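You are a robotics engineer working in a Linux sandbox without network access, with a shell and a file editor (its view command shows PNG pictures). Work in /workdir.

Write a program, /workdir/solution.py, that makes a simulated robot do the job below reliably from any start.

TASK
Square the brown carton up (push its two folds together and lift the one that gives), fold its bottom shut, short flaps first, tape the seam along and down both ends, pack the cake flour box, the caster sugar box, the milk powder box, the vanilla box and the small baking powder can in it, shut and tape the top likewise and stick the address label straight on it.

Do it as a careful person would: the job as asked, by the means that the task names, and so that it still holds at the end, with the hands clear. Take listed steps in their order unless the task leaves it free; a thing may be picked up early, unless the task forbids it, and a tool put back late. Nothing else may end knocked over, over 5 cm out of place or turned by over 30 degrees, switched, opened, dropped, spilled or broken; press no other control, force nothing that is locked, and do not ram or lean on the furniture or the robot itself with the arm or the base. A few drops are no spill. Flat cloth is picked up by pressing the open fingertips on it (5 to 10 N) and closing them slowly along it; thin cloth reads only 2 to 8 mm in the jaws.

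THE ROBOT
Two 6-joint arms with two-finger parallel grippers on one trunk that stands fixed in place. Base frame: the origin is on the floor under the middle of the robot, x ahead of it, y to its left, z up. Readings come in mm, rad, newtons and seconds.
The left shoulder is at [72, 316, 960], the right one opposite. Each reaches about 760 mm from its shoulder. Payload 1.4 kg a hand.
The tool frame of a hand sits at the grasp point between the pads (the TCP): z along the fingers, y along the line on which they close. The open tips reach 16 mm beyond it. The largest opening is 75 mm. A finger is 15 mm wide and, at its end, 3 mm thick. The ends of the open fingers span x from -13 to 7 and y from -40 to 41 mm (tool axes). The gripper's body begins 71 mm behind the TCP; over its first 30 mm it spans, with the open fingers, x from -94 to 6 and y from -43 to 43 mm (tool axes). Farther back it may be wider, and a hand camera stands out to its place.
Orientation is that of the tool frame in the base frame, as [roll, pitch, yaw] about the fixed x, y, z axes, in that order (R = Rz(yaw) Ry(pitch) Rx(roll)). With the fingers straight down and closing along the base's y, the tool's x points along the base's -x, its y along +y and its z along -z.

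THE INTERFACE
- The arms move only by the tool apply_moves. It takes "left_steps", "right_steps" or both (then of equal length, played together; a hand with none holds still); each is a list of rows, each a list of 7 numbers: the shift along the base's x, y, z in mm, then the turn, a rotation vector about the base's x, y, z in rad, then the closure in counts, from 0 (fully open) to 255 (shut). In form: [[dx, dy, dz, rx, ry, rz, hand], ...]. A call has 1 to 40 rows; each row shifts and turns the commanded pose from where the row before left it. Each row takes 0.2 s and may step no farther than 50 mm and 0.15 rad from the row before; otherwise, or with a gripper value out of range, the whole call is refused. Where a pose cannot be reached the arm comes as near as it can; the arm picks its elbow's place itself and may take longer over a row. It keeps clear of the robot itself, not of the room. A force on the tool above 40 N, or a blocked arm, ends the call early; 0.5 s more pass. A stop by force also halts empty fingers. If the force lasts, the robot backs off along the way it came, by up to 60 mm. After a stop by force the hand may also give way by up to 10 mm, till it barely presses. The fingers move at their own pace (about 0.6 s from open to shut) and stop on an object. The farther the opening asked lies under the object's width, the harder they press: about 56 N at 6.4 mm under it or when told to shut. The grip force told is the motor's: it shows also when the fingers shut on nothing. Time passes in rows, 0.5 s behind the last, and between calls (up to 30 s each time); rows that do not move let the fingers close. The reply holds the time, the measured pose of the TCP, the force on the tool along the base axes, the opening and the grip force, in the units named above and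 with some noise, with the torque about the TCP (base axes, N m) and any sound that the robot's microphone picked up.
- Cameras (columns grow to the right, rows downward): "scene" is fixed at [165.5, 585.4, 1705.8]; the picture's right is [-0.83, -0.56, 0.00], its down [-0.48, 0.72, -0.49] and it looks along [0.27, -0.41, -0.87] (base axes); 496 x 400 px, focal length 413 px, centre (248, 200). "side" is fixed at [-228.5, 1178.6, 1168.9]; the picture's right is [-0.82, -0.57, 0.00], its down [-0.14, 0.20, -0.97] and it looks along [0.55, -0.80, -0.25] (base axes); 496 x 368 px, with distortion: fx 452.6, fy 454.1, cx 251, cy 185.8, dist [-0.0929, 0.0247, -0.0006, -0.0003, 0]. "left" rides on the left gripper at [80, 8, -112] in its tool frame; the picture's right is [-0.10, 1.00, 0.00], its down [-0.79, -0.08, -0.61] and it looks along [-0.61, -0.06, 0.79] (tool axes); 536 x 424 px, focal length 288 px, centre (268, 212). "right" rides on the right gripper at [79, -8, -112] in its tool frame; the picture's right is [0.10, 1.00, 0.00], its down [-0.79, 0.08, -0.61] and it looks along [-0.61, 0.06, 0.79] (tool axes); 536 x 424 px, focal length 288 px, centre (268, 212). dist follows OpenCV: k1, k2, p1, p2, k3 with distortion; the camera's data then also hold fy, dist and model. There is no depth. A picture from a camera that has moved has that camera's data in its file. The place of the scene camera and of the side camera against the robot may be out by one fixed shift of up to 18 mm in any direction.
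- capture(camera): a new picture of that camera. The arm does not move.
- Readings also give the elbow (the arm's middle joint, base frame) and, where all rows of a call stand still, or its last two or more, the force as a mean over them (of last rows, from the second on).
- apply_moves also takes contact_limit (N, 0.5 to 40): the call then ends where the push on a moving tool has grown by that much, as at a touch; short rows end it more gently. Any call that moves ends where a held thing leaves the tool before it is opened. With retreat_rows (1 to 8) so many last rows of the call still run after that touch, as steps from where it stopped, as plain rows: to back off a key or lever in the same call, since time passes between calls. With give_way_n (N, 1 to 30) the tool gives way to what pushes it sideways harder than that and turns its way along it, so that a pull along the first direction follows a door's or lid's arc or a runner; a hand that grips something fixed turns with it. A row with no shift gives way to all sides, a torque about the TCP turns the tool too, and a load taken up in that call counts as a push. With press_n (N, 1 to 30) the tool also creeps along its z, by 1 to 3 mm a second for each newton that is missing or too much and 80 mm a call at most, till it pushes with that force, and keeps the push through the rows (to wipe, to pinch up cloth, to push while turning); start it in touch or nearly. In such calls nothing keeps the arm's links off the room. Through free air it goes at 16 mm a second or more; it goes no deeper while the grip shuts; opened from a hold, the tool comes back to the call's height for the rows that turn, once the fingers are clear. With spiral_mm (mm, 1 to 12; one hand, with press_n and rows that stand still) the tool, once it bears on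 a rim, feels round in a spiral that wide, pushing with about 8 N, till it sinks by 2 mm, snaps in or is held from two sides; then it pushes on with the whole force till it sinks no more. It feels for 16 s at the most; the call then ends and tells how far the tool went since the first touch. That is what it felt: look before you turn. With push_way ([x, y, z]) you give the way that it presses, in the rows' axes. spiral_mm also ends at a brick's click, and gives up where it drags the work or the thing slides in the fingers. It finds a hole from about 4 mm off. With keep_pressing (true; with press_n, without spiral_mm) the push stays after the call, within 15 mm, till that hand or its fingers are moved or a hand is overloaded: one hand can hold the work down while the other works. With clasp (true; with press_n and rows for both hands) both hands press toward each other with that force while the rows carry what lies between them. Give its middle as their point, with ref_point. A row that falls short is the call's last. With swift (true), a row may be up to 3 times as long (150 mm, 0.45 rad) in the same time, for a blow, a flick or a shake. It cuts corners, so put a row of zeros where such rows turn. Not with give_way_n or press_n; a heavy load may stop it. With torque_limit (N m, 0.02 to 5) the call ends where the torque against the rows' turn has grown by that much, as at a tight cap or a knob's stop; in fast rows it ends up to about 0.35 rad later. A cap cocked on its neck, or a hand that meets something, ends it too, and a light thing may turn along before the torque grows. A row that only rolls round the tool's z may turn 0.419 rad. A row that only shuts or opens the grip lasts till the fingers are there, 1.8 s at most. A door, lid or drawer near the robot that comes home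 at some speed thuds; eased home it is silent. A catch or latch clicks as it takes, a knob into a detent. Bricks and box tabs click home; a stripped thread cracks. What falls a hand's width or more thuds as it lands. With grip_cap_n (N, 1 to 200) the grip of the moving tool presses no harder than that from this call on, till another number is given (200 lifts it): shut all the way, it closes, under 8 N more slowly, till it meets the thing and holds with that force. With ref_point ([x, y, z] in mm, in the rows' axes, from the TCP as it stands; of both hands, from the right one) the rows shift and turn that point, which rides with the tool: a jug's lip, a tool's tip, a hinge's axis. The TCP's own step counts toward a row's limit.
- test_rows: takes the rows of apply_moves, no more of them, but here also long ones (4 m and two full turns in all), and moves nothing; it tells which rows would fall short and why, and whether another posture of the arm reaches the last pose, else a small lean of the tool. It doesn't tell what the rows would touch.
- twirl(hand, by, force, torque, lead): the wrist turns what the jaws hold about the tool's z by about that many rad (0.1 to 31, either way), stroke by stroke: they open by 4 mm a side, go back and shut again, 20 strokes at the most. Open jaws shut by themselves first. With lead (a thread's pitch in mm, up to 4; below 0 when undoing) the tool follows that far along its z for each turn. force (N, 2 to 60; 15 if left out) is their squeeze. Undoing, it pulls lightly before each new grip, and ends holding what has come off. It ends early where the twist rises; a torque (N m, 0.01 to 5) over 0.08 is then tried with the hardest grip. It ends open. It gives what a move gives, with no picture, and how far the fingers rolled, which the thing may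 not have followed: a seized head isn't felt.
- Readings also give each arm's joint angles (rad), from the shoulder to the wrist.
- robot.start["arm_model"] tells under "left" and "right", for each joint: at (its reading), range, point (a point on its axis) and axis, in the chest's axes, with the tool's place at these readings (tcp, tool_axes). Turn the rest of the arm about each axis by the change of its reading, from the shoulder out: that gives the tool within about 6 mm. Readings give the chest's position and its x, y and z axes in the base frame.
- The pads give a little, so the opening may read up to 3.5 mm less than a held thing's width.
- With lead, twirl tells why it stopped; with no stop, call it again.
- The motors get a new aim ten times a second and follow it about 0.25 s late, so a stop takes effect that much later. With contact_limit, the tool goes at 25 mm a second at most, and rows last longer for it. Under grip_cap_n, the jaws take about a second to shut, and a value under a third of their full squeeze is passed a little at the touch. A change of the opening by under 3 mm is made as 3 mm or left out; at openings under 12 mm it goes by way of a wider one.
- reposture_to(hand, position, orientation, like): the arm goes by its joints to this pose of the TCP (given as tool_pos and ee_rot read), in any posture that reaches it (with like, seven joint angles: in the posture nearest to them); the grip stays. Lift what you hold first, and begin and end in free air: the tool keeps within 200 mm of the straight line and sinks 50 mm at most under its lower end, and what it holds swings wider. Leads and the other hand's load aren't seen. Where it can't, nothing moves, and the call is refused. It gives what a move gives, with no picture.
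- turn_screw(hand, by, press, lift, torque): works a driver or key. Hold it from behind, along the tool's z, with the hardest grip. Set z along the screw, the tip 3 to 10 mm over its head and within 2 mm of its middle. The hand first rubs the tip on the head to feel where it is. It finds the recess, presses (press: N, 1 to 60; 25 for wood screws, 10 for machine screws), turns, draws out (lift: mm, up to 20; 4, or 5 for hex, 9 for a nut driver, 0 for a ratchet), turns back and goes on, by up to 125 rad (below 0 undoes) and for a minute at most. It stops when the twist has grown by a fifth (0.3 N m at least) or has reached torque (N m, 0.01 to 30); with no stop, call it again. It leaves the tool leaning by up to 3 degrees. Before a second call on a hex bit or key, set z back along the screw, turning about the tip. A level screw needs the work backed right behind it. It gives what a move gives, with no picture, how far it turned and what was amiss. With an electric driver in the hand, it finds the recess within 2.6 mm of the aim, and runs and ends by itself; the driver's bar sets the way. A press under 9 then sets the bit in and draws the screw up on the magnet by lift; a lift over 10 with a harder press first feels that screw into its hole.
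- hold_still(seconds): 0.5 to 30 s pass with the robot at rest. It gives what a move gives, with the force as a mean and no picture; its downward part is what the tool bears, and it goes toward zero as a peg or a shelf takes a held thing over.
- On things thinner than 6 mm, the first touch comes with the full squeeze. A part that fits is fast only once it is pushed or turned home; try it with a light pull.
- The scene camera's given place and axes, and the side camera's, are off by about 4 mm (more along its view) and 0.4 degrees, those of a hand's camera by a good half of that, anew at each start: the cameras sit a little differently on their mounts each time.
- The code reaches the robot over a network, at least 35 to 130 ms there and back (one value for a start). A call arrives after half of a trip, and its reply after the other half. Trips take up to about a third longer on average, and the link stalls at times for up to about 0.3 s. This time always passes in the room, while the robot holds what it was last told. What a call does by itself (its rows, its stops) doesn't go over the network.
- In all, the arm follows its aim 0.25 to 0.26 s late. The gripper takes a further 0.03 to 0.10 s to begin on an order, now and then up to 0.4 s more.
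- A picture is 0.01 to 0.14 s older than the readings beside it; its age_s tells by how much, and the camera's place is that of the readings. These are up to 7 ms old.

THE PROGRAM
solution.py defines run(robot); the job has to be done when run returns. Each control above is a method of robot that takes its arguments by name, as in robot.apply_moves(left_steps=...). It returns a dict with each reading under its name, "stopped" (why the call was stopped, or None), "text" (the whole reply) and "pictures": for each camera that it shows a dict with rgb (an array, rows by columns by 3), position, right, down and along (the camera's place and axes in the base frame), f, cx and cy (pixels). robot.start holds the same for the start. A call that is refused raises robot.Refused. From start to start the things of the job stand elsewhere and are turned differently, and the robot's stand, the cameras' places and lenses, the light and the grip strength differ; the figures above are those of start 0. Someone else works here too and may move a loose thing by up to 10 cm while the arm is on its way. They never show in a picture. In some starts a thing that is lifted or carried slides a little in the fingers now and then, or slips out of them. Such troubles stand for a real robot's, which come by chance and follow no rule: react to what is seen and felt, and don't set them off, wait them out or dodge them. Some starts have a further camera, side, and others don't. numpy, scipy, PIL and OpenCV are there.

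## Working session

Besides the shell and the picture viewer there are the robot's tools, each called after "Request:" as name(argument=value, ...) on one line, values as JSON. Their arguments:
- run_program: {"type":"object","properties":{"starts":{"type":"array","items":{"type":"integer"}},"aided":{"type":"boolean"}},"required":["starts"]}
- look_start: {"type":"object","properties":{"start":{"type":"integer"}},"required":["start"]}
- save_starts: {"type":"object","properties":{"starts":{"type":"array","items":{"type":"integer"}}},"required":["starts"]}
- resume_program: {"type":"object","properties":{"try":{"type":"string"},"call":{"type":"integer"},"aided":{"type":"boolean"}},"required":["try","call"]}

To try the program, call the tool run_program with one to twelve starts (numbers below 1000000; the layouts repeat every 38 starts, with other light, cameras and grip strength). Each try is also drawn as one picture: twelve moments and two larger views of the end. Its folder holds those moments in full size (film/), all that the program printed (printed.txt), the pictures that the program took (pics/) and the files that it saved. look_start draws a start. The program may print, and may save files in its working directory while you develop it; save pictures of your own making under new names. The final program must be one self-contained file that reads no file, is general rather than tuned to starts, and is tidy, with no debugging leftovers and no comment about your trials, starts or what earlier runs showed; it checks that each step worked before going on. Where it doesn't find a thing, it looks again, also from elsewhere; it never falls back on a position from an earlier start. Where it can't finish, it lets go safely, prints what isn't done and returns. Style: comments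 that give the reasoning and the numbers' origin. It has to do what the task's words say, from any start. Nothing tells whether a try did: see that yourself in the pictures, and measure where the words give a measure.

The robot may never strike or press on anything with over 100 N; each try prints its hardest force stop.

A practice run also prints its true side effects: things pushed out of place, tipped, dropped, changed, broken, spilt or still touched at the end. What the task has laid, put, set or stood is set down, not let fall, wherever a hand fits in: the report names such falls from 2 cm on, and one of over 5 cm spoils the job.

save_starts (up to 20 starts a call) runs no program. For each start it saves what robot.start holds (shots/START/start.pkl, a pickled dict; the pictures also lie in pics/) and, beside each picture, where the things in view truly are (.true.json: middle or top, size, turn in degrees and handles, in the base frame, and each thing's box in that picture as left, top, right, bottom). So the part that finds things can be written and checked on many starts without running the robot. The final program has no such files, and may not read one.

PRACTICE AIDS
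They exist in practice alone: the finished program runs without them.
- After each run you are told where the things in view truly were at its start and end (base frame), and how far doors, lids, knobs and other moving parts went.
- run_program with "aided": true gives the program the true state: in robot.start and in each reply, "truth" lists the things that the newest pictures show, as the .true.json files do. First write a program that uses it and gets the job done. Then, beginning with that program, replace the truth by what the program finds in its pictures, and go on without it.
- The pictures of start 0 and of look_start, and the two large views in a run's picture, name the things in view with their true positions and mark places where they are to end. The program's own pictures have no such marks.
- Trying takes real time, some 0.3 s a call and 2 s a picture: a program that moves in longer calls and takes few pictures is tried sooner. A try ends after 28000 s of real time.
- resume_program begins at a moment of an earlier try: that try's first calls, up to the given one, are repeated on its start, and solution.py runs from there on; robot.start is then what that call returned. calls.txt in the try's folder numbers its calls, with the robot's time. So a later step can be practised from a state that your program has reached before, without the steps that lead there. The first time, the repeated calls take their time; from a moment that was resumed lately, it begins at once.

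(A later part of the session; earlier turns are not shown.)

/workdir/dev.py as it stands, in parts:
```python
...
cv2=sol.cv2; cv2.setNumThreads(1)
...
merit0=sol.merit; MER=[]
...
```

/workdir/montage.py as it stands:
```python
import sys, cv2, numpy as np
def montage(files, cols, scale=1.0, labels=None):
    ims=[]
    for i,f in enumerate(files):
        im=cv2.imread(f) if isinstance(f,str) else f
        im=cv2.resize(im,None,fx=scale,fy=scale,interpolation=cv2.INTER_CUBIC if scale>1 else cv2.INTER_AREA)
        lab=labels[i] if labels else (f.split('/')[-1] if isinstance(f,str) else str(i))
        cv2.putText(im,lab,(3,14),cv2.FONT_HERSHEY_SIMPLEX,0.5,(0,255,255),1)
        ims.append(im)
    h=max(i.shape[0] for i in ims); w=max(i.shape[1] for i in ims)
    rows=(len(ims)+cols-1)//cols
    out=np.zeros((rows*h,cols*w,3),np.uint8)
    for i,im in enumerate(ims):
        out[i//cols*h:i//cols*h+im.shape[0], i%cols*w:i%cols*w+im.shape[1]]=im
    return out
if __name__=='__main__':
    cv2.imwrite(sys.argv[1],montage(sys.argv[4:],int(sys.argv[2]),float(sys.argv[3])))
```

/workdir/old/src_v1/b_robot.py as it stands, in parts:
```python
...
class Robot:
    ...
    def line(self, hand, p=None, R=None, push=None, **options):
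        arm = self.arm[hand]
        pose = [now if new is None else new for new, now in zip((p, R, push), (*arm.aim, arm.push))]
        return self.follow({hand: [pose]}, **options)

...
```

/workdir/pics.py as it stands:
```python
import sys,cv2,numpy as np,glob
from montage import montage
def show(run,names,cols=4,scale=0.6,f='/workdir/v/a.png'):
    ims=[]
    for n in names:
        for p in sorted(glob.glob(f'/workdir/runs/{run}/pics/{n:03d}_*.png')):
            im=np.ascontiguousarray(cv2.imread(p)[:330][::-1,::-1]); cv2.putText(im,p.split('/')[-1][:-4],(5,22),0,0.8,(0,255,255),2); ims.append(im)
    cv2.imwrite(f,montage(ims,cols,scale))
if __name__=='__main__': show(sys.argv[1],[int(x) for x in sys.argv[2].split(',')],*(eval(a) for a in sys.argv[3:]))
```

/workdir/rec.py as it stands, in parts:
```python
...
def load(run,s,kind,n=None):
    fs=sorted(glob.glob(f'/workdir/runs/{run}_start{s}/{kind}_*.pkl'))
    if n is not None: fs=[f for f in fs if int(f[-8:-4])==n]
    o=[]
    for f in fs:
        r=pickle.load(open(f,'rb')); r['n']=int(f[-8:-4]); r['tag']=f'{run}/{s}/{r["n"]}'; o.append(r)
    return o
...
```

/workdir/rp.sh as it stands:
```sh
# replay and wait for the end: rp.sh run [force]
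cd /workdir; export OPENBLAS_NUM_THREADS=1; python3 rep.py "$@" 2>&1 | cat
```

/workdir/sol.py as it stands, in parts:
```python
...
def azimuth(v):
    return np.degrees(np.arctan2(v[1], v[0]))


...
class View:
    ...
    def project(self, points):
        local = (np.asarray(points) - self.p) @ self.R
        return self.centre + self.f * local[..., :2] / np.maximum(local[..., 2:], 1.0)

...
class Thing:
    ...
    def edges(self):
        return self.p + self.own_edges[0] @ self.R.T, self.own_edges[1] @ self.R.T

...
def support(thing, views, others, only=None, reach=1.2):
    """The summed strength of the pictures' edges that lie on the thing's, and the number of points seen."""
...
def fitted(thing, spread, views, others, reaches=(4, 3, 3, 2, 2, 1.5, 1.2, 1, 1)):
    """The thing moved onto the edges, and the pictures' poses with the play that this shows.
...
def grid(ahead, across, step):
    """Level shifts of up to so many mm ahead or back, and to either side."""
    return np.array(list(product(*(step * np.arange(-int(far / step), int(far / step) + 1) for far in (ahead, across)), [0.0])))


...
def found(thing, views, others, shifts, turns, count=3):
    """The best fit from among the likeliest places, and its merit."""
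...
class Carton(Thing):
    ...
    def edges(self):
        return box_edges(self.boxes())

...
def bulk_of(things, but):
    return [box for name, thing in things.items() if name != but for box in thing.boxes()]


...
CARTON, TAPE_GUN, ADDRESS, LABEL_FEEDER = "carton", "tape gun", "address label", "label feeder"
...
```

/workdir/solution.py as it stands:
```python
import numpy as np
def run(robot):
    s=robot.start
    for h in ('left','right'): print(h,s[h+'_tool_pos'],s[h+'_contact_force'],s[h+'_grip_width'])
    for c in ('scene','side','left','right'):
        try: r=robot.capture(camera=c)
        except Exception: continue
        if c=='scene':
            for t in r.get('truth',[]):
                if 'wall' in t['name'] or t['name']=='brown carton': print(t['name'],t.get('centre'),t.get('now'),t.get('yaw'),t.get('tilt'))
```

```bash
cd /workdir && cat src/l_pack.py src/c_sight.py
```

```text
# ----------------------------------------------------------------------------------------------
# Packing. The hand is 200 mm long with its camera, so the flaps are first bent out of its way.
# ----------------------------------------------------------------------------------------------
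def spreading(carton, hand, tilt, angle, gap=0.0, height=0.0, force=0.0):
    """The left fingertip inside the far flap, the right one inside the near flap."""
    wall = FAR if hand == LEFT else NEAR
    (crease, way, _), inward = carton.flap(wall, angle), -carton.wall(wall)[1]
    R = rot(cross(Z, inward), -10) @ from_the_end(hand, carton.along, tilt)
    return *touching(crease + 52 * way + gap * inward + height * Z, inward, R), -force * inward


def spreading_work(hand):
    places = (0, 15, 45), (-22, 0, 0)
    return Work(lambda carton, tilt: [{hand: spreading(carton, hand, tilt, *place)} for place in places], (33, 40))


def splaying(carton, tilts, angle, gap=0.0, height=0.0, force=0.0):
    """Each fingertip inside its short flap."""
    return {hand: (*shifted(short_flap_splay(carton, hand, angle, tilt, gap), height * Z), force * carton.flap(hand, angle)[2])
            for hand, tilt in zip(SIDE, tilts)}


SPREAD = {hand: spreading_work(hand) for hand in SIDE}
SPLAY = Work(lambda carton, *tilts: [splaying(carton, tilts, 0, 20, 45), splaying(carton, tilts, -52)], (12, 24), (26, 38, 14))
OPENING = [*SPREAD.values(), SPLAY]


def spread_long_flaps(job):
    """Leaning in ever so little, they would jam the short flaps."""
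    arrange(job, SPREAD.values(), [SPLAY, *packing(job, SLOTS)])
    carton, tilts = job.carton, {hand: job.choose(SPREAD[hand])[0] for hand in SIDE}

    def stage(angle, *more):
        return {hand: spreading(carton, hand, tilts[hand], angle, *more) for hand in SIDE}

    for arm in job.arm.values():
        arm.grip, arm.touch = SHUT, TIP
    job.approach({hand: pose[:2] for hand, pose in stage(None, 15, 45).items()})
    job.lead_both(stage(None, 15), stage(None, 6), stage(-22, 0, 0, 6), speed=60, wait=2)
    job.pause(CREEP / 2)
    job.lead_both(stage(None, 4), stage(None, 8, 45), speed=70)
    job.locate(CARTON, carton.folded(near=-8, far=-8))
    require(max(job.carton.flaps[UP, NEAR], job.carton.flaps[UP, FAR]) < 1, "a long flap still leans in")


def splay_short_flaps(job):
    """To their stop at 45 degrees, from where they come back to 35. That takes some 6 N."""
    arrange(job, [SPLAY], packing(job, SLOTS))
    carton = job.carton
    stage, first = partial(splaying, carton, job.choose(SPLAY)), min(carton.flaps[UP, hand] for hand in SIDE)
    job.approach({hand: pose[:2] for hand, pose in stage(None, 20, 45).items()})
    pushes = [stage(first + share * (-52 - first), force=7 * share) for share in np.linspace(0.2, 1, 5)]
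    job.lead_both(stage(None, 16), stage(None), *pushes, speed=70, wait=2)
    job.pause(CREEP / 2)
    job.lead_both(stage(-40, force=2), stage(-25), stage(-25, 25, 30), speed=90)
    job.locate(CARTON, carton.folded(left=-34, right=-34))
    require(max(job.carton.flaps[UP, hand] for hand in SIDE) < -14, "a short flap is still in the way")


# Where the goods go, in this order: along the seam, away from the robot, and over the carton's floor.
# The boxes lie lengthwise in two rows with room for a finger between them; the can stands on the flour.
# The long boxes go to the left end, for there the hand's camera must stay back from the flap.
SLOTS = {FLOUR: (46, 36, 0), SUGAR: (46, -37, 0), MILK: (-47, -40, 0), VANILLA: (-59, 40, 0), CAN: (20, 38, 40)}
GOODS_GRIP = 16     # N: twenty times the heaviest box's weight, and gentle on card


def size_of(name):
    return GOODS[name].bulk[0].size


def slot(carton, name, lean=0.0):
    """A good in its place; leant, its top tips toward the carton's middle and it stands on its inner edge."""
    (along, away, height), size = SLOTS[name], size_of(name)
    middle = carton.p + along * carton.along + away * carton.away + (height + size[2] / 2 + CARD - HIGH / 2) * Z
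    edge, tip = np.sign(away) * size[1] / 2 * carton.away + size[2] / 2 * Z, rot(carton.along, -np.sign(away) * lean)
    return GOODS[name].at(middle - edge + tip @ edge, tip @ np.column_stack([carton.along, -carton.away, Z]))


def goods_grasp(good, pitch, offset, depth=17.0):
    """Across the good's width, the tips so deep; pitched, so that the hand's body rises clear of the right flap."""
    return good.p + good.R @ vec(offset, 0, good.bulk[0].size[2] / 2 + 16 - depth), good.R @ rot(Y, pitch) @ frame(-Z, x=X)


def lowering(carton, name, lean, grasp, heights):
    """The hand so high over a good's place. At the top, the wrist's range asks for a pitch of 25 degrees."""
    good, heights = slot(carton, name, lean), np.minimum(heights, 185 - SLOTS[name][2])
    (p, R), more = goods_grasp(good, *grasp), max(25 - grasp[0], 0)
    return [(p + height * good.R[:, 2], rot(good.R[:, 1], more * max(height - 25, 0) / 160) @ R) for height in heights]


# The grasps, as pitch and offset, with which the hand's camera clears the left flap and its fingers the right one.
GRASPS = {FLOUR: ((0, -11), (5, -22), (10, -30)), SUGAR: ((0, -11), (5, -20), (10, -28)),
          MILK: ((25, 0), (20, 14), (15, 22), (30, -8)), VANILLA: ((25, 11), (30, 4), (20, 22)), CAN: ((10, 0), (0, 0), (15, 0))}


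def picking(good, pitch, offset, turn, cant, righted):
    """Poses at a good, and before and over it.

    Canted sideways, the hand reaches farther; righted from its pitch, it clears the robot. The good tips into line later.
    """
    good = good.changed(vec(0, 0, 0, 0, 0, turn))
    pose, tip = goods_grasp(good, pitch - righted, offset), rot(good.R[:, 0], cant)
    grasp = with_point(pose[0] + pose[1] @ TIP, tip @ pose[1])
    return grasp, shifted(grasp, 32 * tip[:, 2]), shifted(grasp, 42 * tip[:, 2] + 15 * Z)


def best_picking(job, name, grasp, beside):
    """The room that is left at best, and for that the spare opening of the jaws and how the hand is turned."""
    def room(spare, *turns):
        stages = [{LEFT: pose, **beside} for pose in picking(job.things[name], *grasp, *turns)]
        return min(EASY, job.ease(stages, (name, "tray", "table"), size_of(name)[1] + spare))

    choices = product((22, 14), range(0, 360, 20 if name == CAN else 180), (0, -7, 7, -14, 14, -20, 20), {0, grasp[0]})
    return max(((room(*choice), *choice) for choice in choices), key=lambda c: c[0] + (c[1] - abs(c[3])) / 4 - c[4] / 3)


def packing(job, names):
    """Lowering these goods into the carton, and fetching them from beside its splayed flaps."""
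    def works(name):
        poses = picking(job.things[name], *GRASPS[name][0], *best_picking(job, name, GRASPS[name][0], {})[2:])
        return (Work(lambda carton, grasp: [{LEFT: pose} for pose in lowering(carton, name, 12, grasp, (0, 80, 185))],
                     GRASPS[name]),
                Work(lambda carton: [{LEFT: pose, CARTON: carton.folded(left=-38, near=-10, far=-10)} for pose in poses],
                     touches=(*GOODS, "tray", "table", "robot"), slack=np.inf))

    return [work for name in names for work in works(name)]


def way_in(job, name):
    """The lean, the grasp's pitch and offset, and the picking that keep the hand farthest from all else."""
    # Flaps and walls are thickened outward, so that a finger that pokes through one shows as deep in it.
    panels = job.carton.boxes()
    boxes = [Box(panel.p + 38 * panel.R[:, 1], panel.R, panel.size + 76 * Y) for panel in panels[:4] + panels[8:]]
    boxes += [box for packed in job.packed for box in slot(job.carton, packed).boxes()]
    pickings = {grasp: best_picking(job, name, grasp, {CARTON: job.carton}) for grasp in GRASPS[name]}

    def score(lean, grasp):
        poses = lowering(job.carton, name, lean, grasp, (0, 25, 50, 80, 110, 185))
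        gap = min(gaps(arm_balls(LEFT, joints_for(LEFT, *pose)[0], size_of(name)[1] + 6), boxes).min() for pose in poses[:-1])
        reach = min(job.arm[LEFT].room(pose) for pose in poses)
        room, *_, righted = pickings[grasp]
        return min(gap, 8) + 2 * min(room, ENOUGH) + 300 * min(reach, 0.05) - 0.05 * lean - 0.1 * (abs(grasp[1]) + righted)

    lean, grasp = max(product((8, 11, 14), pickings), key=lambda choice: score(*choice))
    return lean, *grasp, *pickings[grasp][1:]


def has_good(job, name):
    """The pads give by up to 3.5 mm; canted jaws span a box on the slant, which is up to 8 mm more."""
    return -5 < job.arm[LEFT].width - size_of(name)[1] < 9


def let_go_of(job, name):
    arm, wider = job.arm[LEFT], jaws(max(size_of(name)[1] + 9, job.arm[LEFT].width + 6))
    arm.held, arm.load = None, (0.0, 0 * Z)
    job.grip({LEFT: wider}, wait=3)
    job.grip({LEFT: wider}, wait=1, grip_cap_n=200)


def stow(job, name, lean, grasp):
    job.bring(LEFT, lambda carton: lowering(carton, name, lean, grasp, [185])[0])
    require(has_good(job, name), "it slipped out of the fingers")
    # A hand that stops short has set the good on its neighbour: there is room toward the right end.
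    for along in (0, -9):
        low, down = (shifted(pose, along * job.carton.along) for pose in lowering(job.carton, name, lean, grasp, (42, -1)))
        job.lead(LEFT, low, speed=90, wait=1)
        job.settle(LEFT, tries=1)
        job.lead(LEFT, down, speed=40, wait=1)
        if job.arm[LEFT].pose()[0][2] < down[0][2] + 13:
            break


def note_packed(job, name):
    job.packed.append(name)
    job.forget(name)


def look_inside(job, name):
    """Look down into the carton, along its seam: for the good in its place, then anywhere.

    The walls hide much of it, so a low merit will do; an empty place gives up to 0.22, and the whole floor 0.32.
    """
    carton, views = job.carton, []
    swing = azimuth(carton.along) - job.bearing(LEFT, carton.p)
    for more, far, turns, least in ((0, 24, range(-12, 13, 4), 0.27), (-15, 150, range(0, 180, 10), 0.36)):
        views += job.pictures(carton.p - 20 * Z, [LEFT], swing + more, 340, 65)
        good, sure = found(slot(carton, name), views, bulk_of(job.things, name), grid(far, far, 6), turns)
        if sure >= least and carton.encloses(good.p):
            return note_packed(job, name)


def pack(job, name):
    waiting = [other for other in SLOTS if other not in job.packed]
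    arrange(job, packing(job, [name]), packing(job, waiting[1:]))
    arm, size, good = job.arm[LEFT], size_of(name), job.things[name]
    lean, pitch, offset, spare, turn, cant, righted = way_in(job, name)
    grasp, before, over = picking(good, pitch, offset, turn, cant, righted)
    depth = 17 + size[1] / 2 * sind(abs(cant))
    held = Box(*hold_of(good, goods_grasp(good, pitch - righted, offset, depth)), size)
    arm.grip, arm.touch = jaws(size[1] + spare), 0 * Z
    job.approach({LEFT: over}, name)
    job.lead(LEFT, before, wait=1)
    job.settle(LEFT, tries=2)
    job.lead(LEFT, grasp, speed=60, wait=1)
    try:
        job.grip({LEFT: SHUT}, wait=6, grip_cap_n=GOODS_GRIP)
        require(has_good(job, name), "the fingers missed it")
        # The goods weigh about as much as water does, less two fifths.
        arm.held, arm.load = np.column_stack([held.corners(), np.full(8, 4)]), (size.prod() / 170000, held.p)
        del job.room.things[name]
        job.lead(LEFT, before, over, speed=100)
        stow(job, name, lean, (pitch, offset, depth))
        require(has_good(job, name), "it slipped out of the fingers")
    except Trouble:
        if has_good(job, name):
            job.withdraw()
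            job.travel({LEFT: over})
            job.lead(LEFT, before, grasp, speed=60, wait=2)
        elif arm.held is not None:
            good = job.under_hand(LEFT, good, (held.p, held.R))
        let_go_of(job, name)
        job.note(name, good)
        raise
    let_go_of(job, name)
    job.note(name, slot(job.carton, name))
    job.lead(LEFT, *lowering(job.carton, name, lean, (pitch, offset, depth), [175]), speed=100)
    require(job.locate(CARTON).encloses(job.things[name].p), "it was set down beside the carton")
    note_packed(job, name)


def pack_goods(job):
    def look_for(name):
        good = job.things[name]
        if job.locate(CARTON).encloses(good.p, 40):
            look_inside(job, name)
        if name not in job.packed:
            neighbours = [other for other in ("tray", *SLOTS) if other != name and other not in job.packed]
            if job.carton.encloses(job.locate_with(neighbours, name, good, good.changed(vec(0, 0, 0, 0, 0, 90)), hands=[LEFT]).p):
                note_packed(job, name)

    job.attempt("spread the long flaps", lambda: spread_long_flaps(job))
    job.attempt("splay the short flaps", lambda: splay_short_flaps(job))
    for name in SLOTS:
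        job.attempt(f"pack the {name}", lambda: pack(job, name), lambda: look_for(name), lambda: name in job.packed)
# ----------------------------------------------------------------------------------------------
# Seeing: a thing of known shape is laid over the pictures so that its edges fall on theirs.
# ----------------------------------------------------------------------------------------------
# The twelve edges of a unit cube: their ends, and the normals of the two faces that meet there.
CUBE_FACES = np.array([[a * u, b * v] for u, v in ((Y, Z), (Z, X), (X, Y)) for a, b in product((-1, 1), repeat=2)])
CUBE_ENDS = np.array([[(u + v + s * cross(u, v)) / 2 for s in (-1, 1)] for u, v in CUBE_FACES])
SURE = 0.45    # of a fit's merit, which runs from 0 to 1; chance gives up to 0.4 or so


def box_edges(boxes):
    return (np.vstack([box.p + (CUBE_ENDS * box.size) @ box.R.T for box in boxes] + [np.zeros((0, 2, 3))]),
            np.vstack([CUBE_FACES @ box.R.T for box in boxes] + [np.zeros((0, 2, 3))]))


def ring_edges(middle, radius, facing):
    """A level circle as edges of some 6 mm; facing is 1 for a top's rim and -1 for a foot's."""
    count = int(radius)
    angles = np.linspace(0, 2 * np.pi, count + 1)
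    out = np.column_stack([np.cos(angles), np.sin(angles), 0 * angles])
    rim = middle + radius / np.cos(np.pi / count) * out
    return np.stack([rim[:-1], rim[1:]], 1), np.stack([(out[:-1] + out[1:]) / 2, np.tile(facing * Z, (count, 1))], 1)


class Thing:
    """A rigid thing. In its own axes: boxes and rings that show as edges, and boxes for its bulk.

    A coloured one has paint: its hue (degrees), its least saturation, and points that show them.
    """

    paint = None
    spread = (10, 10, 3, 0, 0, 6)    # how far a first guess of its figures (see changed) may be off
    faintest = SURE                  # the merit that will do for the best fit of a wide search from several sides

    def __init__(self, p, parts=(), rings=(), bulk=None, paint=None):
        self.p, self.R, self.parts, self.bulk, self.paint = vec(*p), np.eye(3), parts, bulk or parts, paint
        self.own_edges = [np.vstack(rows) for rows in zip(box_edges(parts), *(ring_edges(*ring) for ring in rings))]

    pose = property(lambda self: (self.p, self.R))

    def but(self, **changes):
        other = copy(self)
        vars(other).update(changes)
        return other

    def at(self, p, R):
        return self.but(p=p, R=R)

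    def changed(self, by):
        """Shifted by the first three figures (mm) and turned by the next three (degrees)."""
        return self.at(self.p + by[:3], turned(np.radians(by[3:6])) @ self.R)

    def placed(self, boxes):
        return [Box(self.p + self.R @ box.p, self.R @ box.R, box.size) for box in boxes]

    def boxes(self):
        return self.placed(self.bulk)

    def solids(self):
        return self.placed(self.parts)

    def edges(self):
        return self.p + self.own_edges[0] @ self.R.T, self.own_edges[1] @ self.R.T

    def variants(self):
        return [self]

    def matched(self, views, others):
        return fitted(self, self.spread, views, others)

    def refined(self, views, corrected, others):
        return self, corrected


def crossed(starts, ends, boxes):
    """Which of the straight lines from starts to ends touch one of the boxes."""
    if not boxes:
        return np.zeros(len(starts), bool)
    axes, half = np.array([box.R for box in boxes]), np.array([box.size for box in boxes])[:, None] / 2
    start, way = (starts - np.array([box.p for box in boxes])[:, None]) @ axes, (ends - starts) @ axes + 1e-9
    low, high = (-half - start) / way, (half - start) / way
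    enter, leave = np.minimum(low, high).max(2), np.maximum(low, high).min(2)
    return ((enter < leave) & (leave > 0) & (enter < 1)).any(0)


class Spots:
    """Points along a thing's edges, step mm apart, but for edges that lie flush with another face."""

    def __init__(self, thing, step=8.0, only=None):
        ends, faces = thing.edges()
        counts = np.round(np.linalg.norm(ends[:, 1] - ends[:, 0], axis=1) / step + 0.05).astype(int)
        counts = np.maximum(counts, np.linalg.norm(ends[:, 1] - ends[:, 0], axis=1) > 5)
        if only is not None:
            counts *= np.isin(np.arange(len(counts)), only)
        edge = np.repeat(np.arange(len(counts)), counts)
        share = (np.arange(len(edge)) - (np.cumsum(counts) - counts)[edge] + 0.5) / counts[edge]
        points, self.solids = ends[edge, 0] + share[:, None] * (ends[edge, 1] - ends[edge, 0]), thing.solids()
        beyond = [points + 1.2 * faces[edge, k] - 0.6 * faces[edge, 1 - k] for k in (0, 1)]
        kept = ~(crossed(beyond[0], beyond[0], self.solids) | crossed(beyond[1], beyond[1], self.solids))
        self.edge, self.share, self.points, self.faces = edge[kept], share[kept, None], points[kept], faces[edge[kept]]
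        self.along = ends[self.edge, 1] - ends[self.edge, 0]
        self.along /= np.linalg.norm(self.along, axis=1, keepdims=True)

    def on(self, thing):
        """The same points, on the thing as changed."""
        ends = thing.edges()[0][self.edge]
        return ends[:, 0] + self.share * (ends[:, 1] - ends[:, 0])

    def unhidden(self, view, others):
        facing = np.einsum("nki,ni->nk", self.faces, view.p - self.points).max(1) > 0
        return facing & ~crossed(self.points + 0.4 * self.faces.sum(1), view.p, self.solids + others)

    def seen(self, view, others):
        """The numbers of the points that a picture shows, their pixels, and the edges' normals there."""
        pixels = view.project(self.points)
        which = np.flatnonzero(view.shows(pixels) & self.unhidden(view, others))
        along = view.project(self.points[which] + self.along[which]) - pixels[which]
        return which, pixels[which], along[:, ::-1] * [-1, 1] / (np.linalg.norm(along, axis=1, keepdims=True) + 1e-9)


def edge_strength(gradients, normals):
    """How clear an edge with these normals is (0 to 1); the table's grain makes about 0.02 a pixel."""
    x, y = normals[..., :1], normals[..., 1:]
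    across, along = gradients[..., :3] * x + gradients[..., 3:] * y, gradients[..., 3:] * x - gradients[..., :3] * y
    steep = np.maximum(np.linalg.norm(across, axis=-1) - 1.5 * np.linalg.norm(along, axis=-1), 0)
    return steep / (steep + 0.035)


def nearest_edges(view, pixels, normals, reach):
    """For each pixel, how far along its normal the likeliest edge within about reach lies, and its strength."""
    offsets = np.arange(-np.ceil(2 * reach) - 1, np.ceil(2 * reach) + 1.1, 0.5 if reach < 2 else 1)
    lines, along = pixels[:, None] + offsets[:, None] * normals[:, None], normals[:, None, ::-1] * [-1, 1]
    strength = edge_strength(sum(view.gradients_at(lines + k * along) for k in (-2, 0, 2)) / 3, normals[:, None])
    before, here, after = strength[:, :-2], strength[:, 1:-1], strength[:, 2:]
    peaks = here * (here >= before) * (here > after)
    best = np.arange(len(pixels)), (peaks * np.exp(-0.5 * (offsets[1:-1] / reach) ** 2)).argmax(1)
    between_steps = (after - before)[best] / np.maximum(2 * (2 * here - before - after)[best], 1e-6)
    return offsets[1:-1][best[1]] + np.clip(between_steps, -0.5, 0.5) * (offsets[1] - offsets[0]), peaks[best]


def support(thing, views, others, only=None, reach=1.2):
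    """The summed strength of the pictures' edges that lie on the thing's, and the number of points seen."""
    spots, total, count = Spots(thing, only=only), 0.0, 0
    for view in views:
        _, pixels, normals = spots.seen(view, others)
        if len(pixels):
            offset, strength = nearest_edges(view, pixels, normals, reach)
            total, count = total + strength @ np.exp(-0.5 * (offset / reach) ** 2), count + len(pixels)
    return total, count


def edge_equations(thing, free, views, others, reach):
    """Normal matrix and gradient of the edges' misfit, over the thing's free figures and the cameras' poses."""
    spots, count = Spots(thing), int(free.sum())
    slopes = np.stack([spots.on(thing.changed(0.1 * one)) - spots.points for one in np.eye(len(free))[free]], 2) / 0.1
    matrix, gradient = np.zeros((count + 6 * len(views),) * 2), np.zeros(count + 6 * len(views))
    for i, view in enumerate(views):
        which, pixels, normals = spots.seen(view, others)
        if len(which):
            offset, strength = nearest_edges(view, pixels, normals, reach)
            by_point, by_camera = (np.einsum("nk,nki->ni", normals, s) for s in pixel_slopes(view, spots.points[which]))
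            rows = np.hstack([np.einsum("ni,nij->nj", by_point, slopes[which]), by_camera])
            weight = strength / (1 + (offset / reach) ** 2) / reach ** 2
            mine = np.r_[:count, count + 6 * i:count + 6 * i + 6]
            matrix[np.ix_(mine, mine)] += rows.T * weight @ rows
            gradient[mine] -= rows.T @ (weight * offset)
    return matrix, gradient


def fitted(thing, spread, views, others, reaches=(4, 3, 3, 2, 2, 1.5, 1.2, 1, 1)):
    """The thing moved onto the edges, and the pictures' poses with the play that this shows.

    spread tells by how much each of the thing's figures may be off.
    """
    spread = np.asarray(spread, float)
    free, views = spread > 0, [copy(view) for view in views]
    stiffness = block_diag(np.diag(spread[free] ** -2), *(np.linalg.inv(view.doubt) for view in views))
    moved, count = np.zeros(len(stiffness)), int(free.sum())
    for reach in reaches:
        matrix, gradient = edge_equations(thing, free, views, others, reach)
        step = -np.linalg.solve(matrix + stiffness, gradient + stiffness @ moved)
        moved += step
        thing = thing.changed(np.eye(len(free))[free].T @ step[:count])
        for view, own in zip(views, step[count:].reshape(-1, 6)):
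            view.p, view.R = view.p + own[:3], turned(own[3:]) @ view.R
    return thing, views


# For a thing close to a hand, seen by its camera: what counts is its place relative to the hand.
ON_HAND, CLOSE_REACHES = np.diag(np.repeat([0.3, 0.001], 3) ** 2), (8, 6, 4, 3, 3, 2, 2, 1.5, 1.2, 1)


def paint_shown(thing, view, shifts=np.zeros((1, 3))):
    """For each shift, how far the picture has the thing's colour where it would then be (0 to 1)."""
    if thing.paint is None:
        return np.zeros(len(shifts))
    hue, saturation, points = thing.paint
    return view.coloured(view.project(thing.p + points @ thing.R.T + shifts[:, None]), hue, saturation).mean(1)


def likeliest(thing, views, shifts, turns, count):
    """The best few, with their scores, of all places that a thing takes by these shifts and turns (degrees) about the upright."""
    scores, seen = np.zeros((2, len(turns), len(shifts)))
    for k, turn in enumerate(turns):
        turned_thing = thing.changed(vec(0, 0, 0, 0, 0, turn))
        spots = Spots(turned_thing, 14.0)
        for view in views:
            which = spots.unhidden(view, [])
            pixels = view.project(spots.points[which] + shifts[:, None])
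            middle = spots.points[which] + shifts.mean(0)
            along = view.project(middle + spots.along[which]) - view.project(middle)
            scores[k] += view.near_edges(pixels, np.arctan2(along[:, 1], along[:, 0])).sum(1)
            scores[k] += 0.6 * len(middle) * paint_shown(turned_thing, view, shifts)
            seen[k] += view.shows(pixels).sum(1)
    # Else clutter that is in many pictures would outscore the thing where it is in few.
    scores /= seen + len(spots.points)
    found = []
    for _ in range(count):
        k, j = np.unravel_index(scores.argmax(), scores.shape)
        found.append((scores[k, j], thing.changed(np.r_[shifts[j], 0, 0, turns[k]])))
        scores[np.ix_(np.abs(turns - turns[k]) < 7, np.linalg.norm(shifts - shifts[j], axis=1) < 14)] = -np.inf
    return found


def grid(ahead, across, step):
    """Level shifts of up to so many mm ahead or back, and to either side."""
    return np.array(list(product(*(step * np.arange(-int(far / step), int(far / step) + 1) for far in (ahead, across)), [0.0])))


def merit(thing, views, others):
    """How well the pictures bear a thing out; little in view counts as little."""
    total, seen = np.transpose([support(thing, [view], others) for view in views])
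    colour = seen @ [paint_shown(thing, view)[0] for view in views]
    return (total.sum() if thing.paint is None else 0.6 * total.sum() + 0.7 * colour) / (seen.sum() + 15)


def found(thing, views, others, shifts, turns, count=3):
    """The best fit from among the likeliest places, and its merit."""
    guesses = [guess for variant in thing.variants()
               for guess in likeliest(variant, views, shifts, np.asarray(turns, float), count)]
    fits = [guess.matched(views, others) for _, guess in sorted(guesses, key=lambda pair: -pair[0])[:count]]
    best, corrected = max(fits, key=lambda fit: merit(*fit, others))
    best, corrected = best.refined(views, corrected, others)
    return best, merit(best, corrected, others)


def stays(thing, views, others):
    """Whether a thing is still in its place.

    Shifted along its edges it keeps much of its merit, so other places are tried too.
    """
    here, shifts = merit(*fitted(thing, (2, 2, 2, 0, 0, 1), views, others), others), grid(104, 104, 8)
    if not 0.18 < here < SURE:
        return here >= SURE
    guesses = likeliest(thing, views, shifts[np.linalg.norm(shifts, axis=1) > 15], vec(-6, 0, 6), 2)
    fits = [fitted(guess, (5, 5, 2, 0, 0, 3), views, others, (4, 3, 2, 1.5, 1.2, 1)) for _, guess in guesses]
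    return all(merit(*fit, others) < here + 0.04 or np.linalg.norm(fit[0].p - thing.p) < 13 for fit in fits)
```

Request:
save_starts(starts=[266,270,271,273,267,265])

```text
shots/266: start.pkl, pics/000_scene.true.json, pics/000_right.true.json, pics/000_left.true.json, pics/000_side.true.json
shots/270: start.pkl, pics/000_scene.true.json, pics/000_right.true.json, pics/000_left.true.json, pics/000_side.true.json
shots/271: start.pkl, pics/000_scene.true.json, pics/000_right.true.json, pics/000_left.true.json, pics/000_side.true.json
shots/273: start.pkl, pics/000_scene.true.json, pics/000_right.true.json, pics/000_left.true.json, pics/000_side.true.json
shots/267: start.pkl, pics/000_scene.true.json, pics/000_right.true.json, pics/000_left.true.json, pics/000_side.true.json
shots/265: start.pkl, pics/000_scene.true.json, pics/000_right.true.json, pics/000_left.true.json, pics/000_side.true.json
```

```bash
cd /workdir && cp old/solution_097.py solution.py; ls runs/097_start266/pics | grep png | tail -62 | tr '\n' ' '; cat src/e_things.py
```

```text
363_right.png 366_right.png 370_left.png 371_right.png 382_left.png 383_right.png 386_left.png 387_right.png 392_left.png 393_right.png 400_left.png 401_right.png 405_left.png 406_right.png 413_left.png 414_right.png 418_left.png 422_left.png 423_right.png 427_left.png 440_left.png 450_left.png 451_right.png 455_left.png 459_left.png 460_right.png 463_left.png 477_left.png 486_left.png 487_right.png 491_left.png 502_left.png 511_left.png 512_right.png 516_left.png 527_left.png 536_left.png 537_right.png 541_left.png 545_left.png 546_right.png 549_left.png 554_left.png 558_left.png 559_right.png 562_left.png 566_left.png 570_left.png 571_right.png 574_left.png 579_left.png 583_left.png 584_right.png 587_left.png 591_left.png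 595_left.png 596_right.png 599_left.png 604_left.png 608_left.png 609_right.png 612_left.png # ----------------------------------------------------------------------------------------------
# The other things, with sizes as measured in pictures. All start at the middle of where they may be.
# ----------------------------------------------------------------------------------------------
TRAY_FLOOR, BOARD_TOP = TABLE + 4, TABLE + 8
FLOUR, SUGAR, MILK, VANILLA, CAN = "cake flour box", "caster sugar box", "milk powder box", "vanilla box", "baking powder can"


def block(middle, *size):
    return Box(middle, np.eye(3), size)


def packet(hue, *size):
    """A box on the tray. Its faces bear white labels, so its colour shows near their rims."""
    rim = np.array([(x, y, 0.5) for x, y in product((-0.46, -0.2, 0.2, 0.46), (-0.43, 0.43))]) * size
    return Thing((450, 420, TRAY_FLOOR + size[2] / 2), [block(0 * Z, *size)], paint=(hue, 0.15, rim))


GOODS = {FLOUR: packet(219, 110, 55, 40), SUGAR: packet(341, 90, 50, 35), MILK: packet(135, 70, 45, 30),
         VANILLA: packet(274, 75, 30, 28),
         # Of the can, the borders of the orange on its lid and side show best.
         CAN: Thing((450, 420, TRAY_FLOOR + 20), (), [(20 * Z, 20.5, 1), (13 * Z, 24.6, -1), (-16 * Z, 24.6, -1)],
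                    [block(0 * Z, 50, 50, 40)], (28, 0.42, np.array(list(product((-10, 10), (-10, 10), (-5, 10))))))}
TRAY = Thing((430, 390, TABLE + 6), [block(0 * Z, 220, 320, 12)])
BOARD = Thing((470, -390, TABLE + 4), [block(0 * Z, 340, 280, 8)])
LEAFLET = Thing((660, 60, TABLE), [Box(rot(Y, 30) @ vec(1, 0, 148.5), rot(Y, 30), (2, 420, 297))],
                bulk=[Box(rot(Y, 30) @ vec(20, 0, 148.5), rot(Y, 30), (40, 420, 297))])
TABLE_EDGE = Thing((290, 0, TABLE), [block(0 * Z, 0.2, 900, 0.2)])
FEEDER = Thing((420, -450, BOARD_TOP + 37), [block(0 * Z, 107, 119, 73)])
LABEL_LENGTH, LABEL_WIDTH = 114.0, 76.0
# Its glaring white looks larger than it is, and so nearer: the label's height is not left to the fit.
LABEL = Thing((390, -450, BOARD_TOP + 75), [block(0 * Z, LABEL_LENGTH, LABEL_WIDTH, 0.4)]).but(spread=(10, 10, 0, 0, 0, 6))
# The tape gun lies on its side: x from the handle to the roller, z up. Tape runs from the roll over the roller.
ROLL, ROLLER, HANDLE = vec(35.5, 9.3, 0), vec(142, -50, 0), vec(-87.5, -17, 0)
GUN = Thing((480, -300, BOARD_TOP + 29), [block(HANDLE, 127, 21, 28)],
            [(ROLL + 23.7 * Z, 53, 1), (ROLL + 23.7 * Z, 37.4, 1), (ROLLER + 24 * Z, 12, 1)],
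            [block(HANDLE, 127, 22, 28), block(ROLL, 100, 100, 58), block(vec(115, -38, 0), 78, 48, 56)],
            (0, 0.3, np.array([ROLL + vec(x, y, 24) for x, y in product((-18, 18), repeat=2)]
                              + [HANDLE + vec(x, 0, 10) for x in (-50, -17, 17, 50)])))


def flat_carton():
    """The carton as it comes: bottom flaps toward the robot, the end walls risen by 2 degrees."""
    return Carton(vec(450, 20, TABLE + CARD + WIDE / 2 * sind(2)), np.column_stack([Y, -Z, -X]), 2.0)


def bulk_of(things, but):
    return [box for name, thing in things.items() if name != but for box in thing.boxes()]
```

View /workdir/runs/097_start266/film.png

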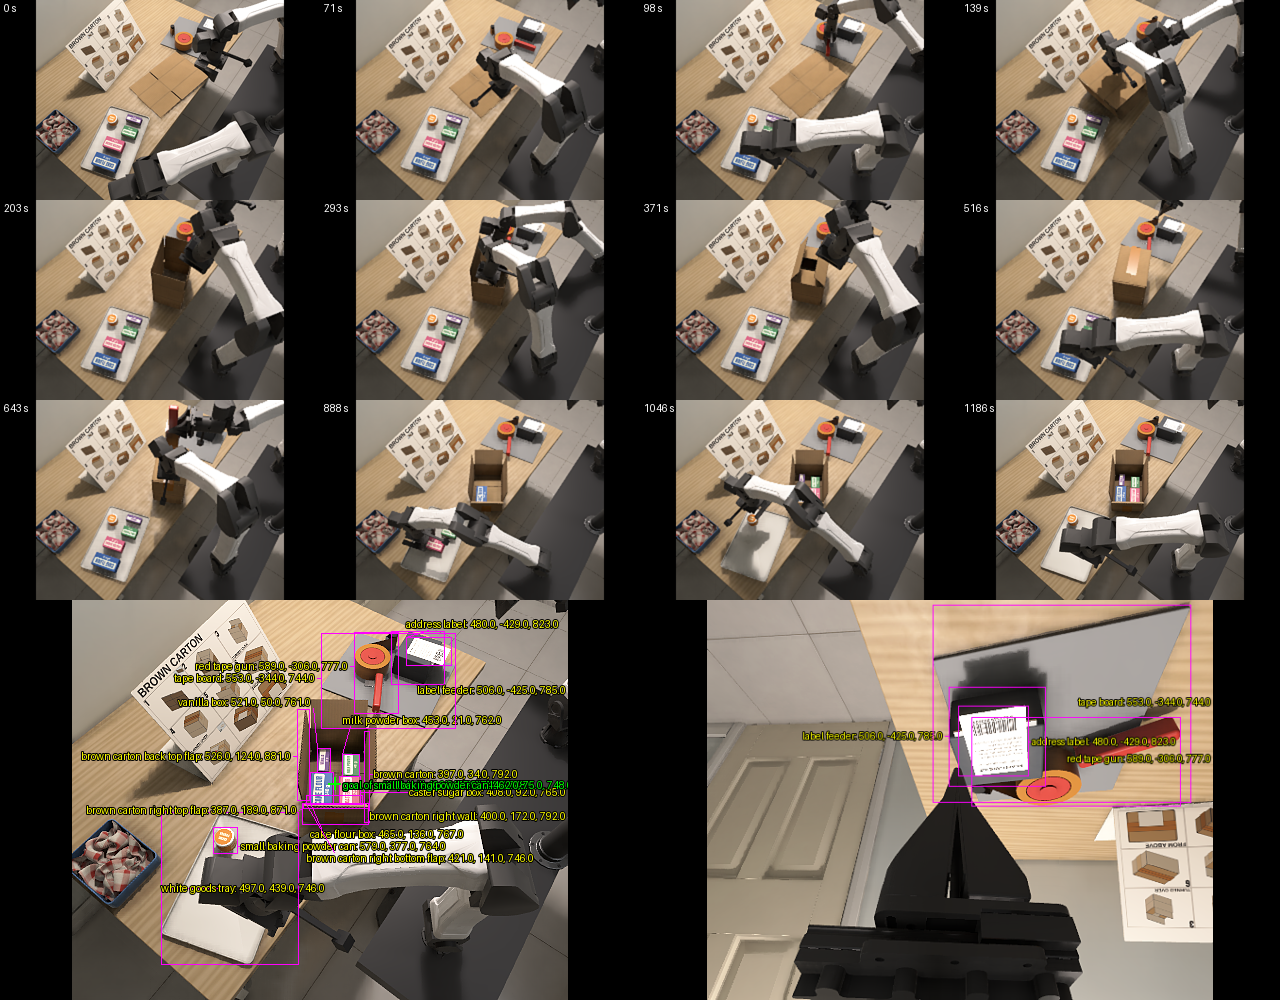

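```bash
cd /workdir && python3 pics.py 097_start266 418,455,491,516,541,549,554,566,579 3 0.8; (time bash rp.sh 097_start266) 2>&1 | tail -5; tail -50 runs/rep_start266/log.txt
```

```text
real	2m48.595s
user	0m51.148s
sys	0m0.899s
== finding the things 40
{'leaflet': '(761,47,744) az6', 'carton': '(497,11,746) az79 sk2 0,0,0,0', 'board': '(555,-358,742) az8', 'cake flour box': '(480,533,763) az17', 'caster sugar box': '(505,452,761) az17', 'milk powder box': '(484,364,758) az17', 'vanilla box': '(509,301,758) az17', 'baking powder can': '(595,364,761) az0', 'tray': '(510,430,746) az17', 'tape gun': '(544,-283,779) az9', 'address label': '(477,-440,823) az8', 'label feeder': '(511,-437,784) az8'}
#58 release_gun:4 gun (592,-320,779) az-61 m0.94/1v 0s 
== readying the tape gun 58
#95 find_lying:1 carton (518,96,819) az81 sk93 0,0,0,0 m0.65/2v 1s 
== squaring the carton up 95
#114 handle:19 carton (470,31,866) az110 sk85 -1,-1,0,-3 m0.63/2v 3s 
== standing it up 114
#130 handle:19 carton (478,23,865) az111 sk91 -1,0,0,-4 m0.65/2v 3s 
#143 bend_short_flap:19 carton (476,24,865) az112 sk91 45,-0,1,-6 m0.64/2v 3s 
#156 bend_short_flap:19 carton (477,24,864) az112 sk88 45,42,1,-6 m0.59/2v 3s 
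#170 fold_short_flaps:14 carton (481,23,864) az113 sk88 89,89,1,-7 m0.59/2v 2s 
#188 crease:32 carton (487,24,865) az114 sk88 89,89,43,-6 m0.57/2v 2s 
#206 crease:32 carton (486,22,863) az114 sk87 87,87,41,28 m0.54/2v 2s 
#220 flatten:26 carton (481,21,864) az114 sk87 90,89,42,48 m0.57/2v 2s 
== folding the bottom shut 220
#223 find_gun:7 gun (592,-320,779) az-61 m0.94/1v 0s 
#271 release_gun:4 gun (588,-320,779) az-62 m0.94/1v 0s 
#275 check_strip:2 carton (481,20,864) az115 sk87 92,88,94,90 m0.52/2v 2s 
   tape #############   tape #####
#294 act:7 carton (496,21,867) az-121 sk87 90,90,90,90 m0.52/2v 2s 
#307 act:7 carton (490,18,866) az-62 sk87 90,90,90,90 m0.52/2v 2s 
#310 find_gun:7 gun (588,-321,778) az-62 m0.95/1v 0s 
#358 release_gun:4 gun (589,-323,779) az-62 m0.94/1v 0s 
#363 check_strip:2 carton (491,19,866) az118 sk87 90,90,90,90 m0.52/2v 1s 
   tape #############   tape #####
== taping the bottom 366
#383 find_rolled:2 carton (463,72,793) az126 sk93 -1,4,3,-1 m0.63/2v 3s 
   tape .............
== turning the carton over 387
#401 spread_long_flaps:14 carton (469,67,792) az117 sk92 -3,-0,-7,-6 m0.62/2v 2s 
#414 splay_short_flaps:10 carton (473,70,793) az122 sk92 -36,-36,-7,-6 m0.56/2v 2s 
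   c 418 pack:9 [11.]  the cake flour box is not where it was
While trying to pack the cake flour box: the cake flour box is not where it was.
#423 look_for:2 carton (472,69,793) az122 sk92 -35,-35,-8,-6 m0.53/2v 5s 
#427 look_for:6 flour (479,533,763) az17 m0.77/1v 1s 
#451 pack:35 carton (472,70,793) az122 sk92 -34,-35,-8,-6 m0.53/2v 5s 
   c 455 pack:9 [8.]  the caster sugar box is not where it was
While trying to pack the caster sugar box: the caster sugar box is not where it was.
#460 look_for:2 carton (471,70,793) az122 sk93 -36,-35,-8,-5 m0.53/2v 5s 
#463 look_for:6 sugar (504,453,760) az17 m0.76/1v 1s 
#487 pack:35 carton (471,69,793) az122 sk92 -36,-35,-8,-5 m0.55/2v 5s 
   (pose off 235 at 491)
   (flipped verdict at 477 to False)
   c 477 stow:1 [39. 33. 20.]  the carton is not where it was
END End('diverged at /workdir/runs/097_start266/pics/486_left.png, wanted right')
```

View /workdir/v/a.png

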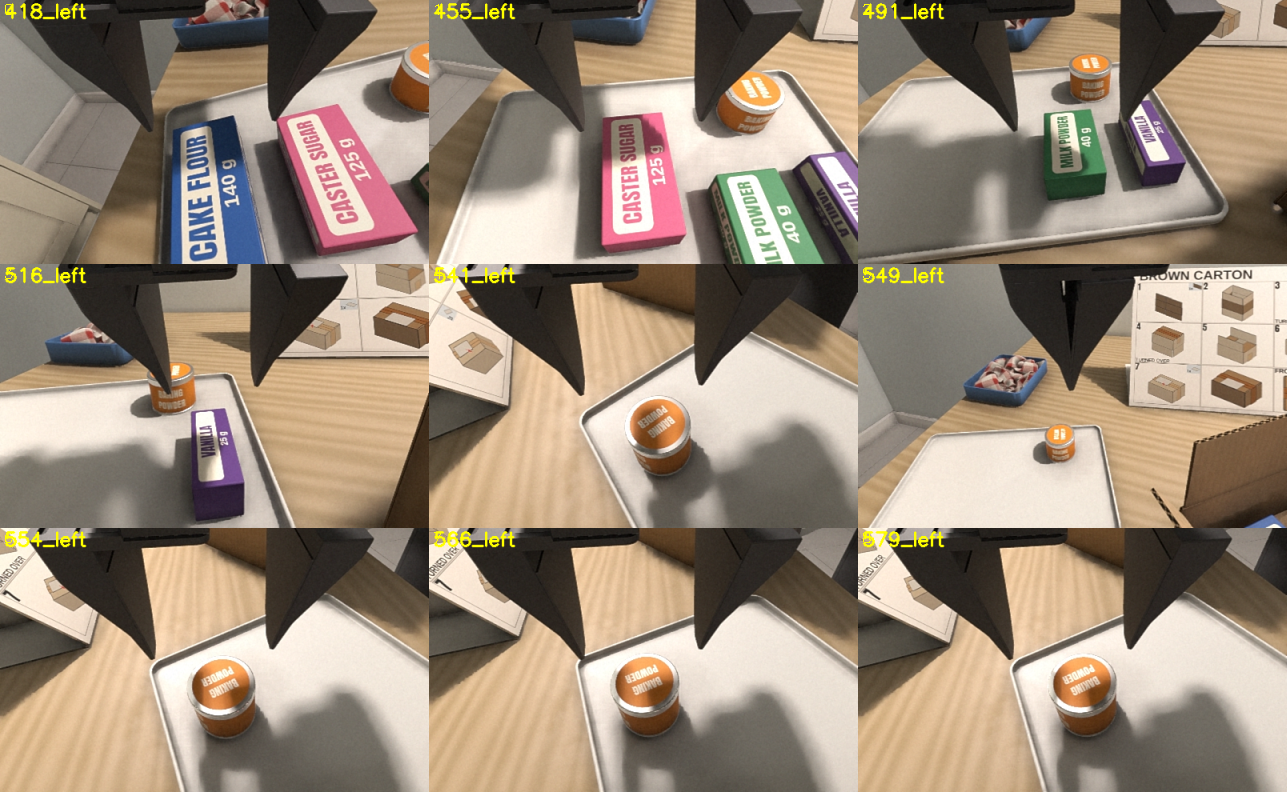

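```bash
cd /workdir && export OPENBLAS_NUM_THREADS=1 && cat > t266.py <<'E'
from dev import *
from montage import montage
ims=[]
def draw(im,v,t,col):
    for e in t.edges()[0]:
        a,b=v.project(e); cv2.line(im,tuple(np.int32(a).tolist()),tuple(np.int32(b).tolist()),col,1)
for f in sorted(glob.glob('runs/rep_start266/con_04*.pkl')):
    d=pickle.load(open(f,'rb'))
    if d['name']==CARTON: continue
    t=d['things'][d['name']]; v=d['views'][0]; o=bulk_of(d['things'],d['name'])
    g,m=found(t,[v],o,grid(24,24,4),(-6,0,6))
    print(f,d['name'],merit0(*fitted(t,(2,2,2,0,0,1),[v],o),o),m,g.p-t.p,azimuth(g.R[:,0])-azimuth(t.R[:,0]),support(t,[v],o))
    im=np.ascontiguousarray(v.rgb[...,::-1]); draw(im,v,t,(0,0,255)); draw(im,v,g,(0,255,0)); ims.append(np.ascontiguousarray(im[::-1,::-1]))
cv2.imwrite('v/a.png',montage(ims,3,0.9))
E
python3 - < t266.py
```

```text
runs/rep_start266/con_0418.pkl cake flour box 0.10798105191400918 0.6069395824399038 [-4.5  3.4  2.2] 0.5008342056500652 (np.float64(7.138837986073383), 37)Traceback (most recent call last):
  File "<stdin>", line 10, in <module>
IndexError: list index out of range
```

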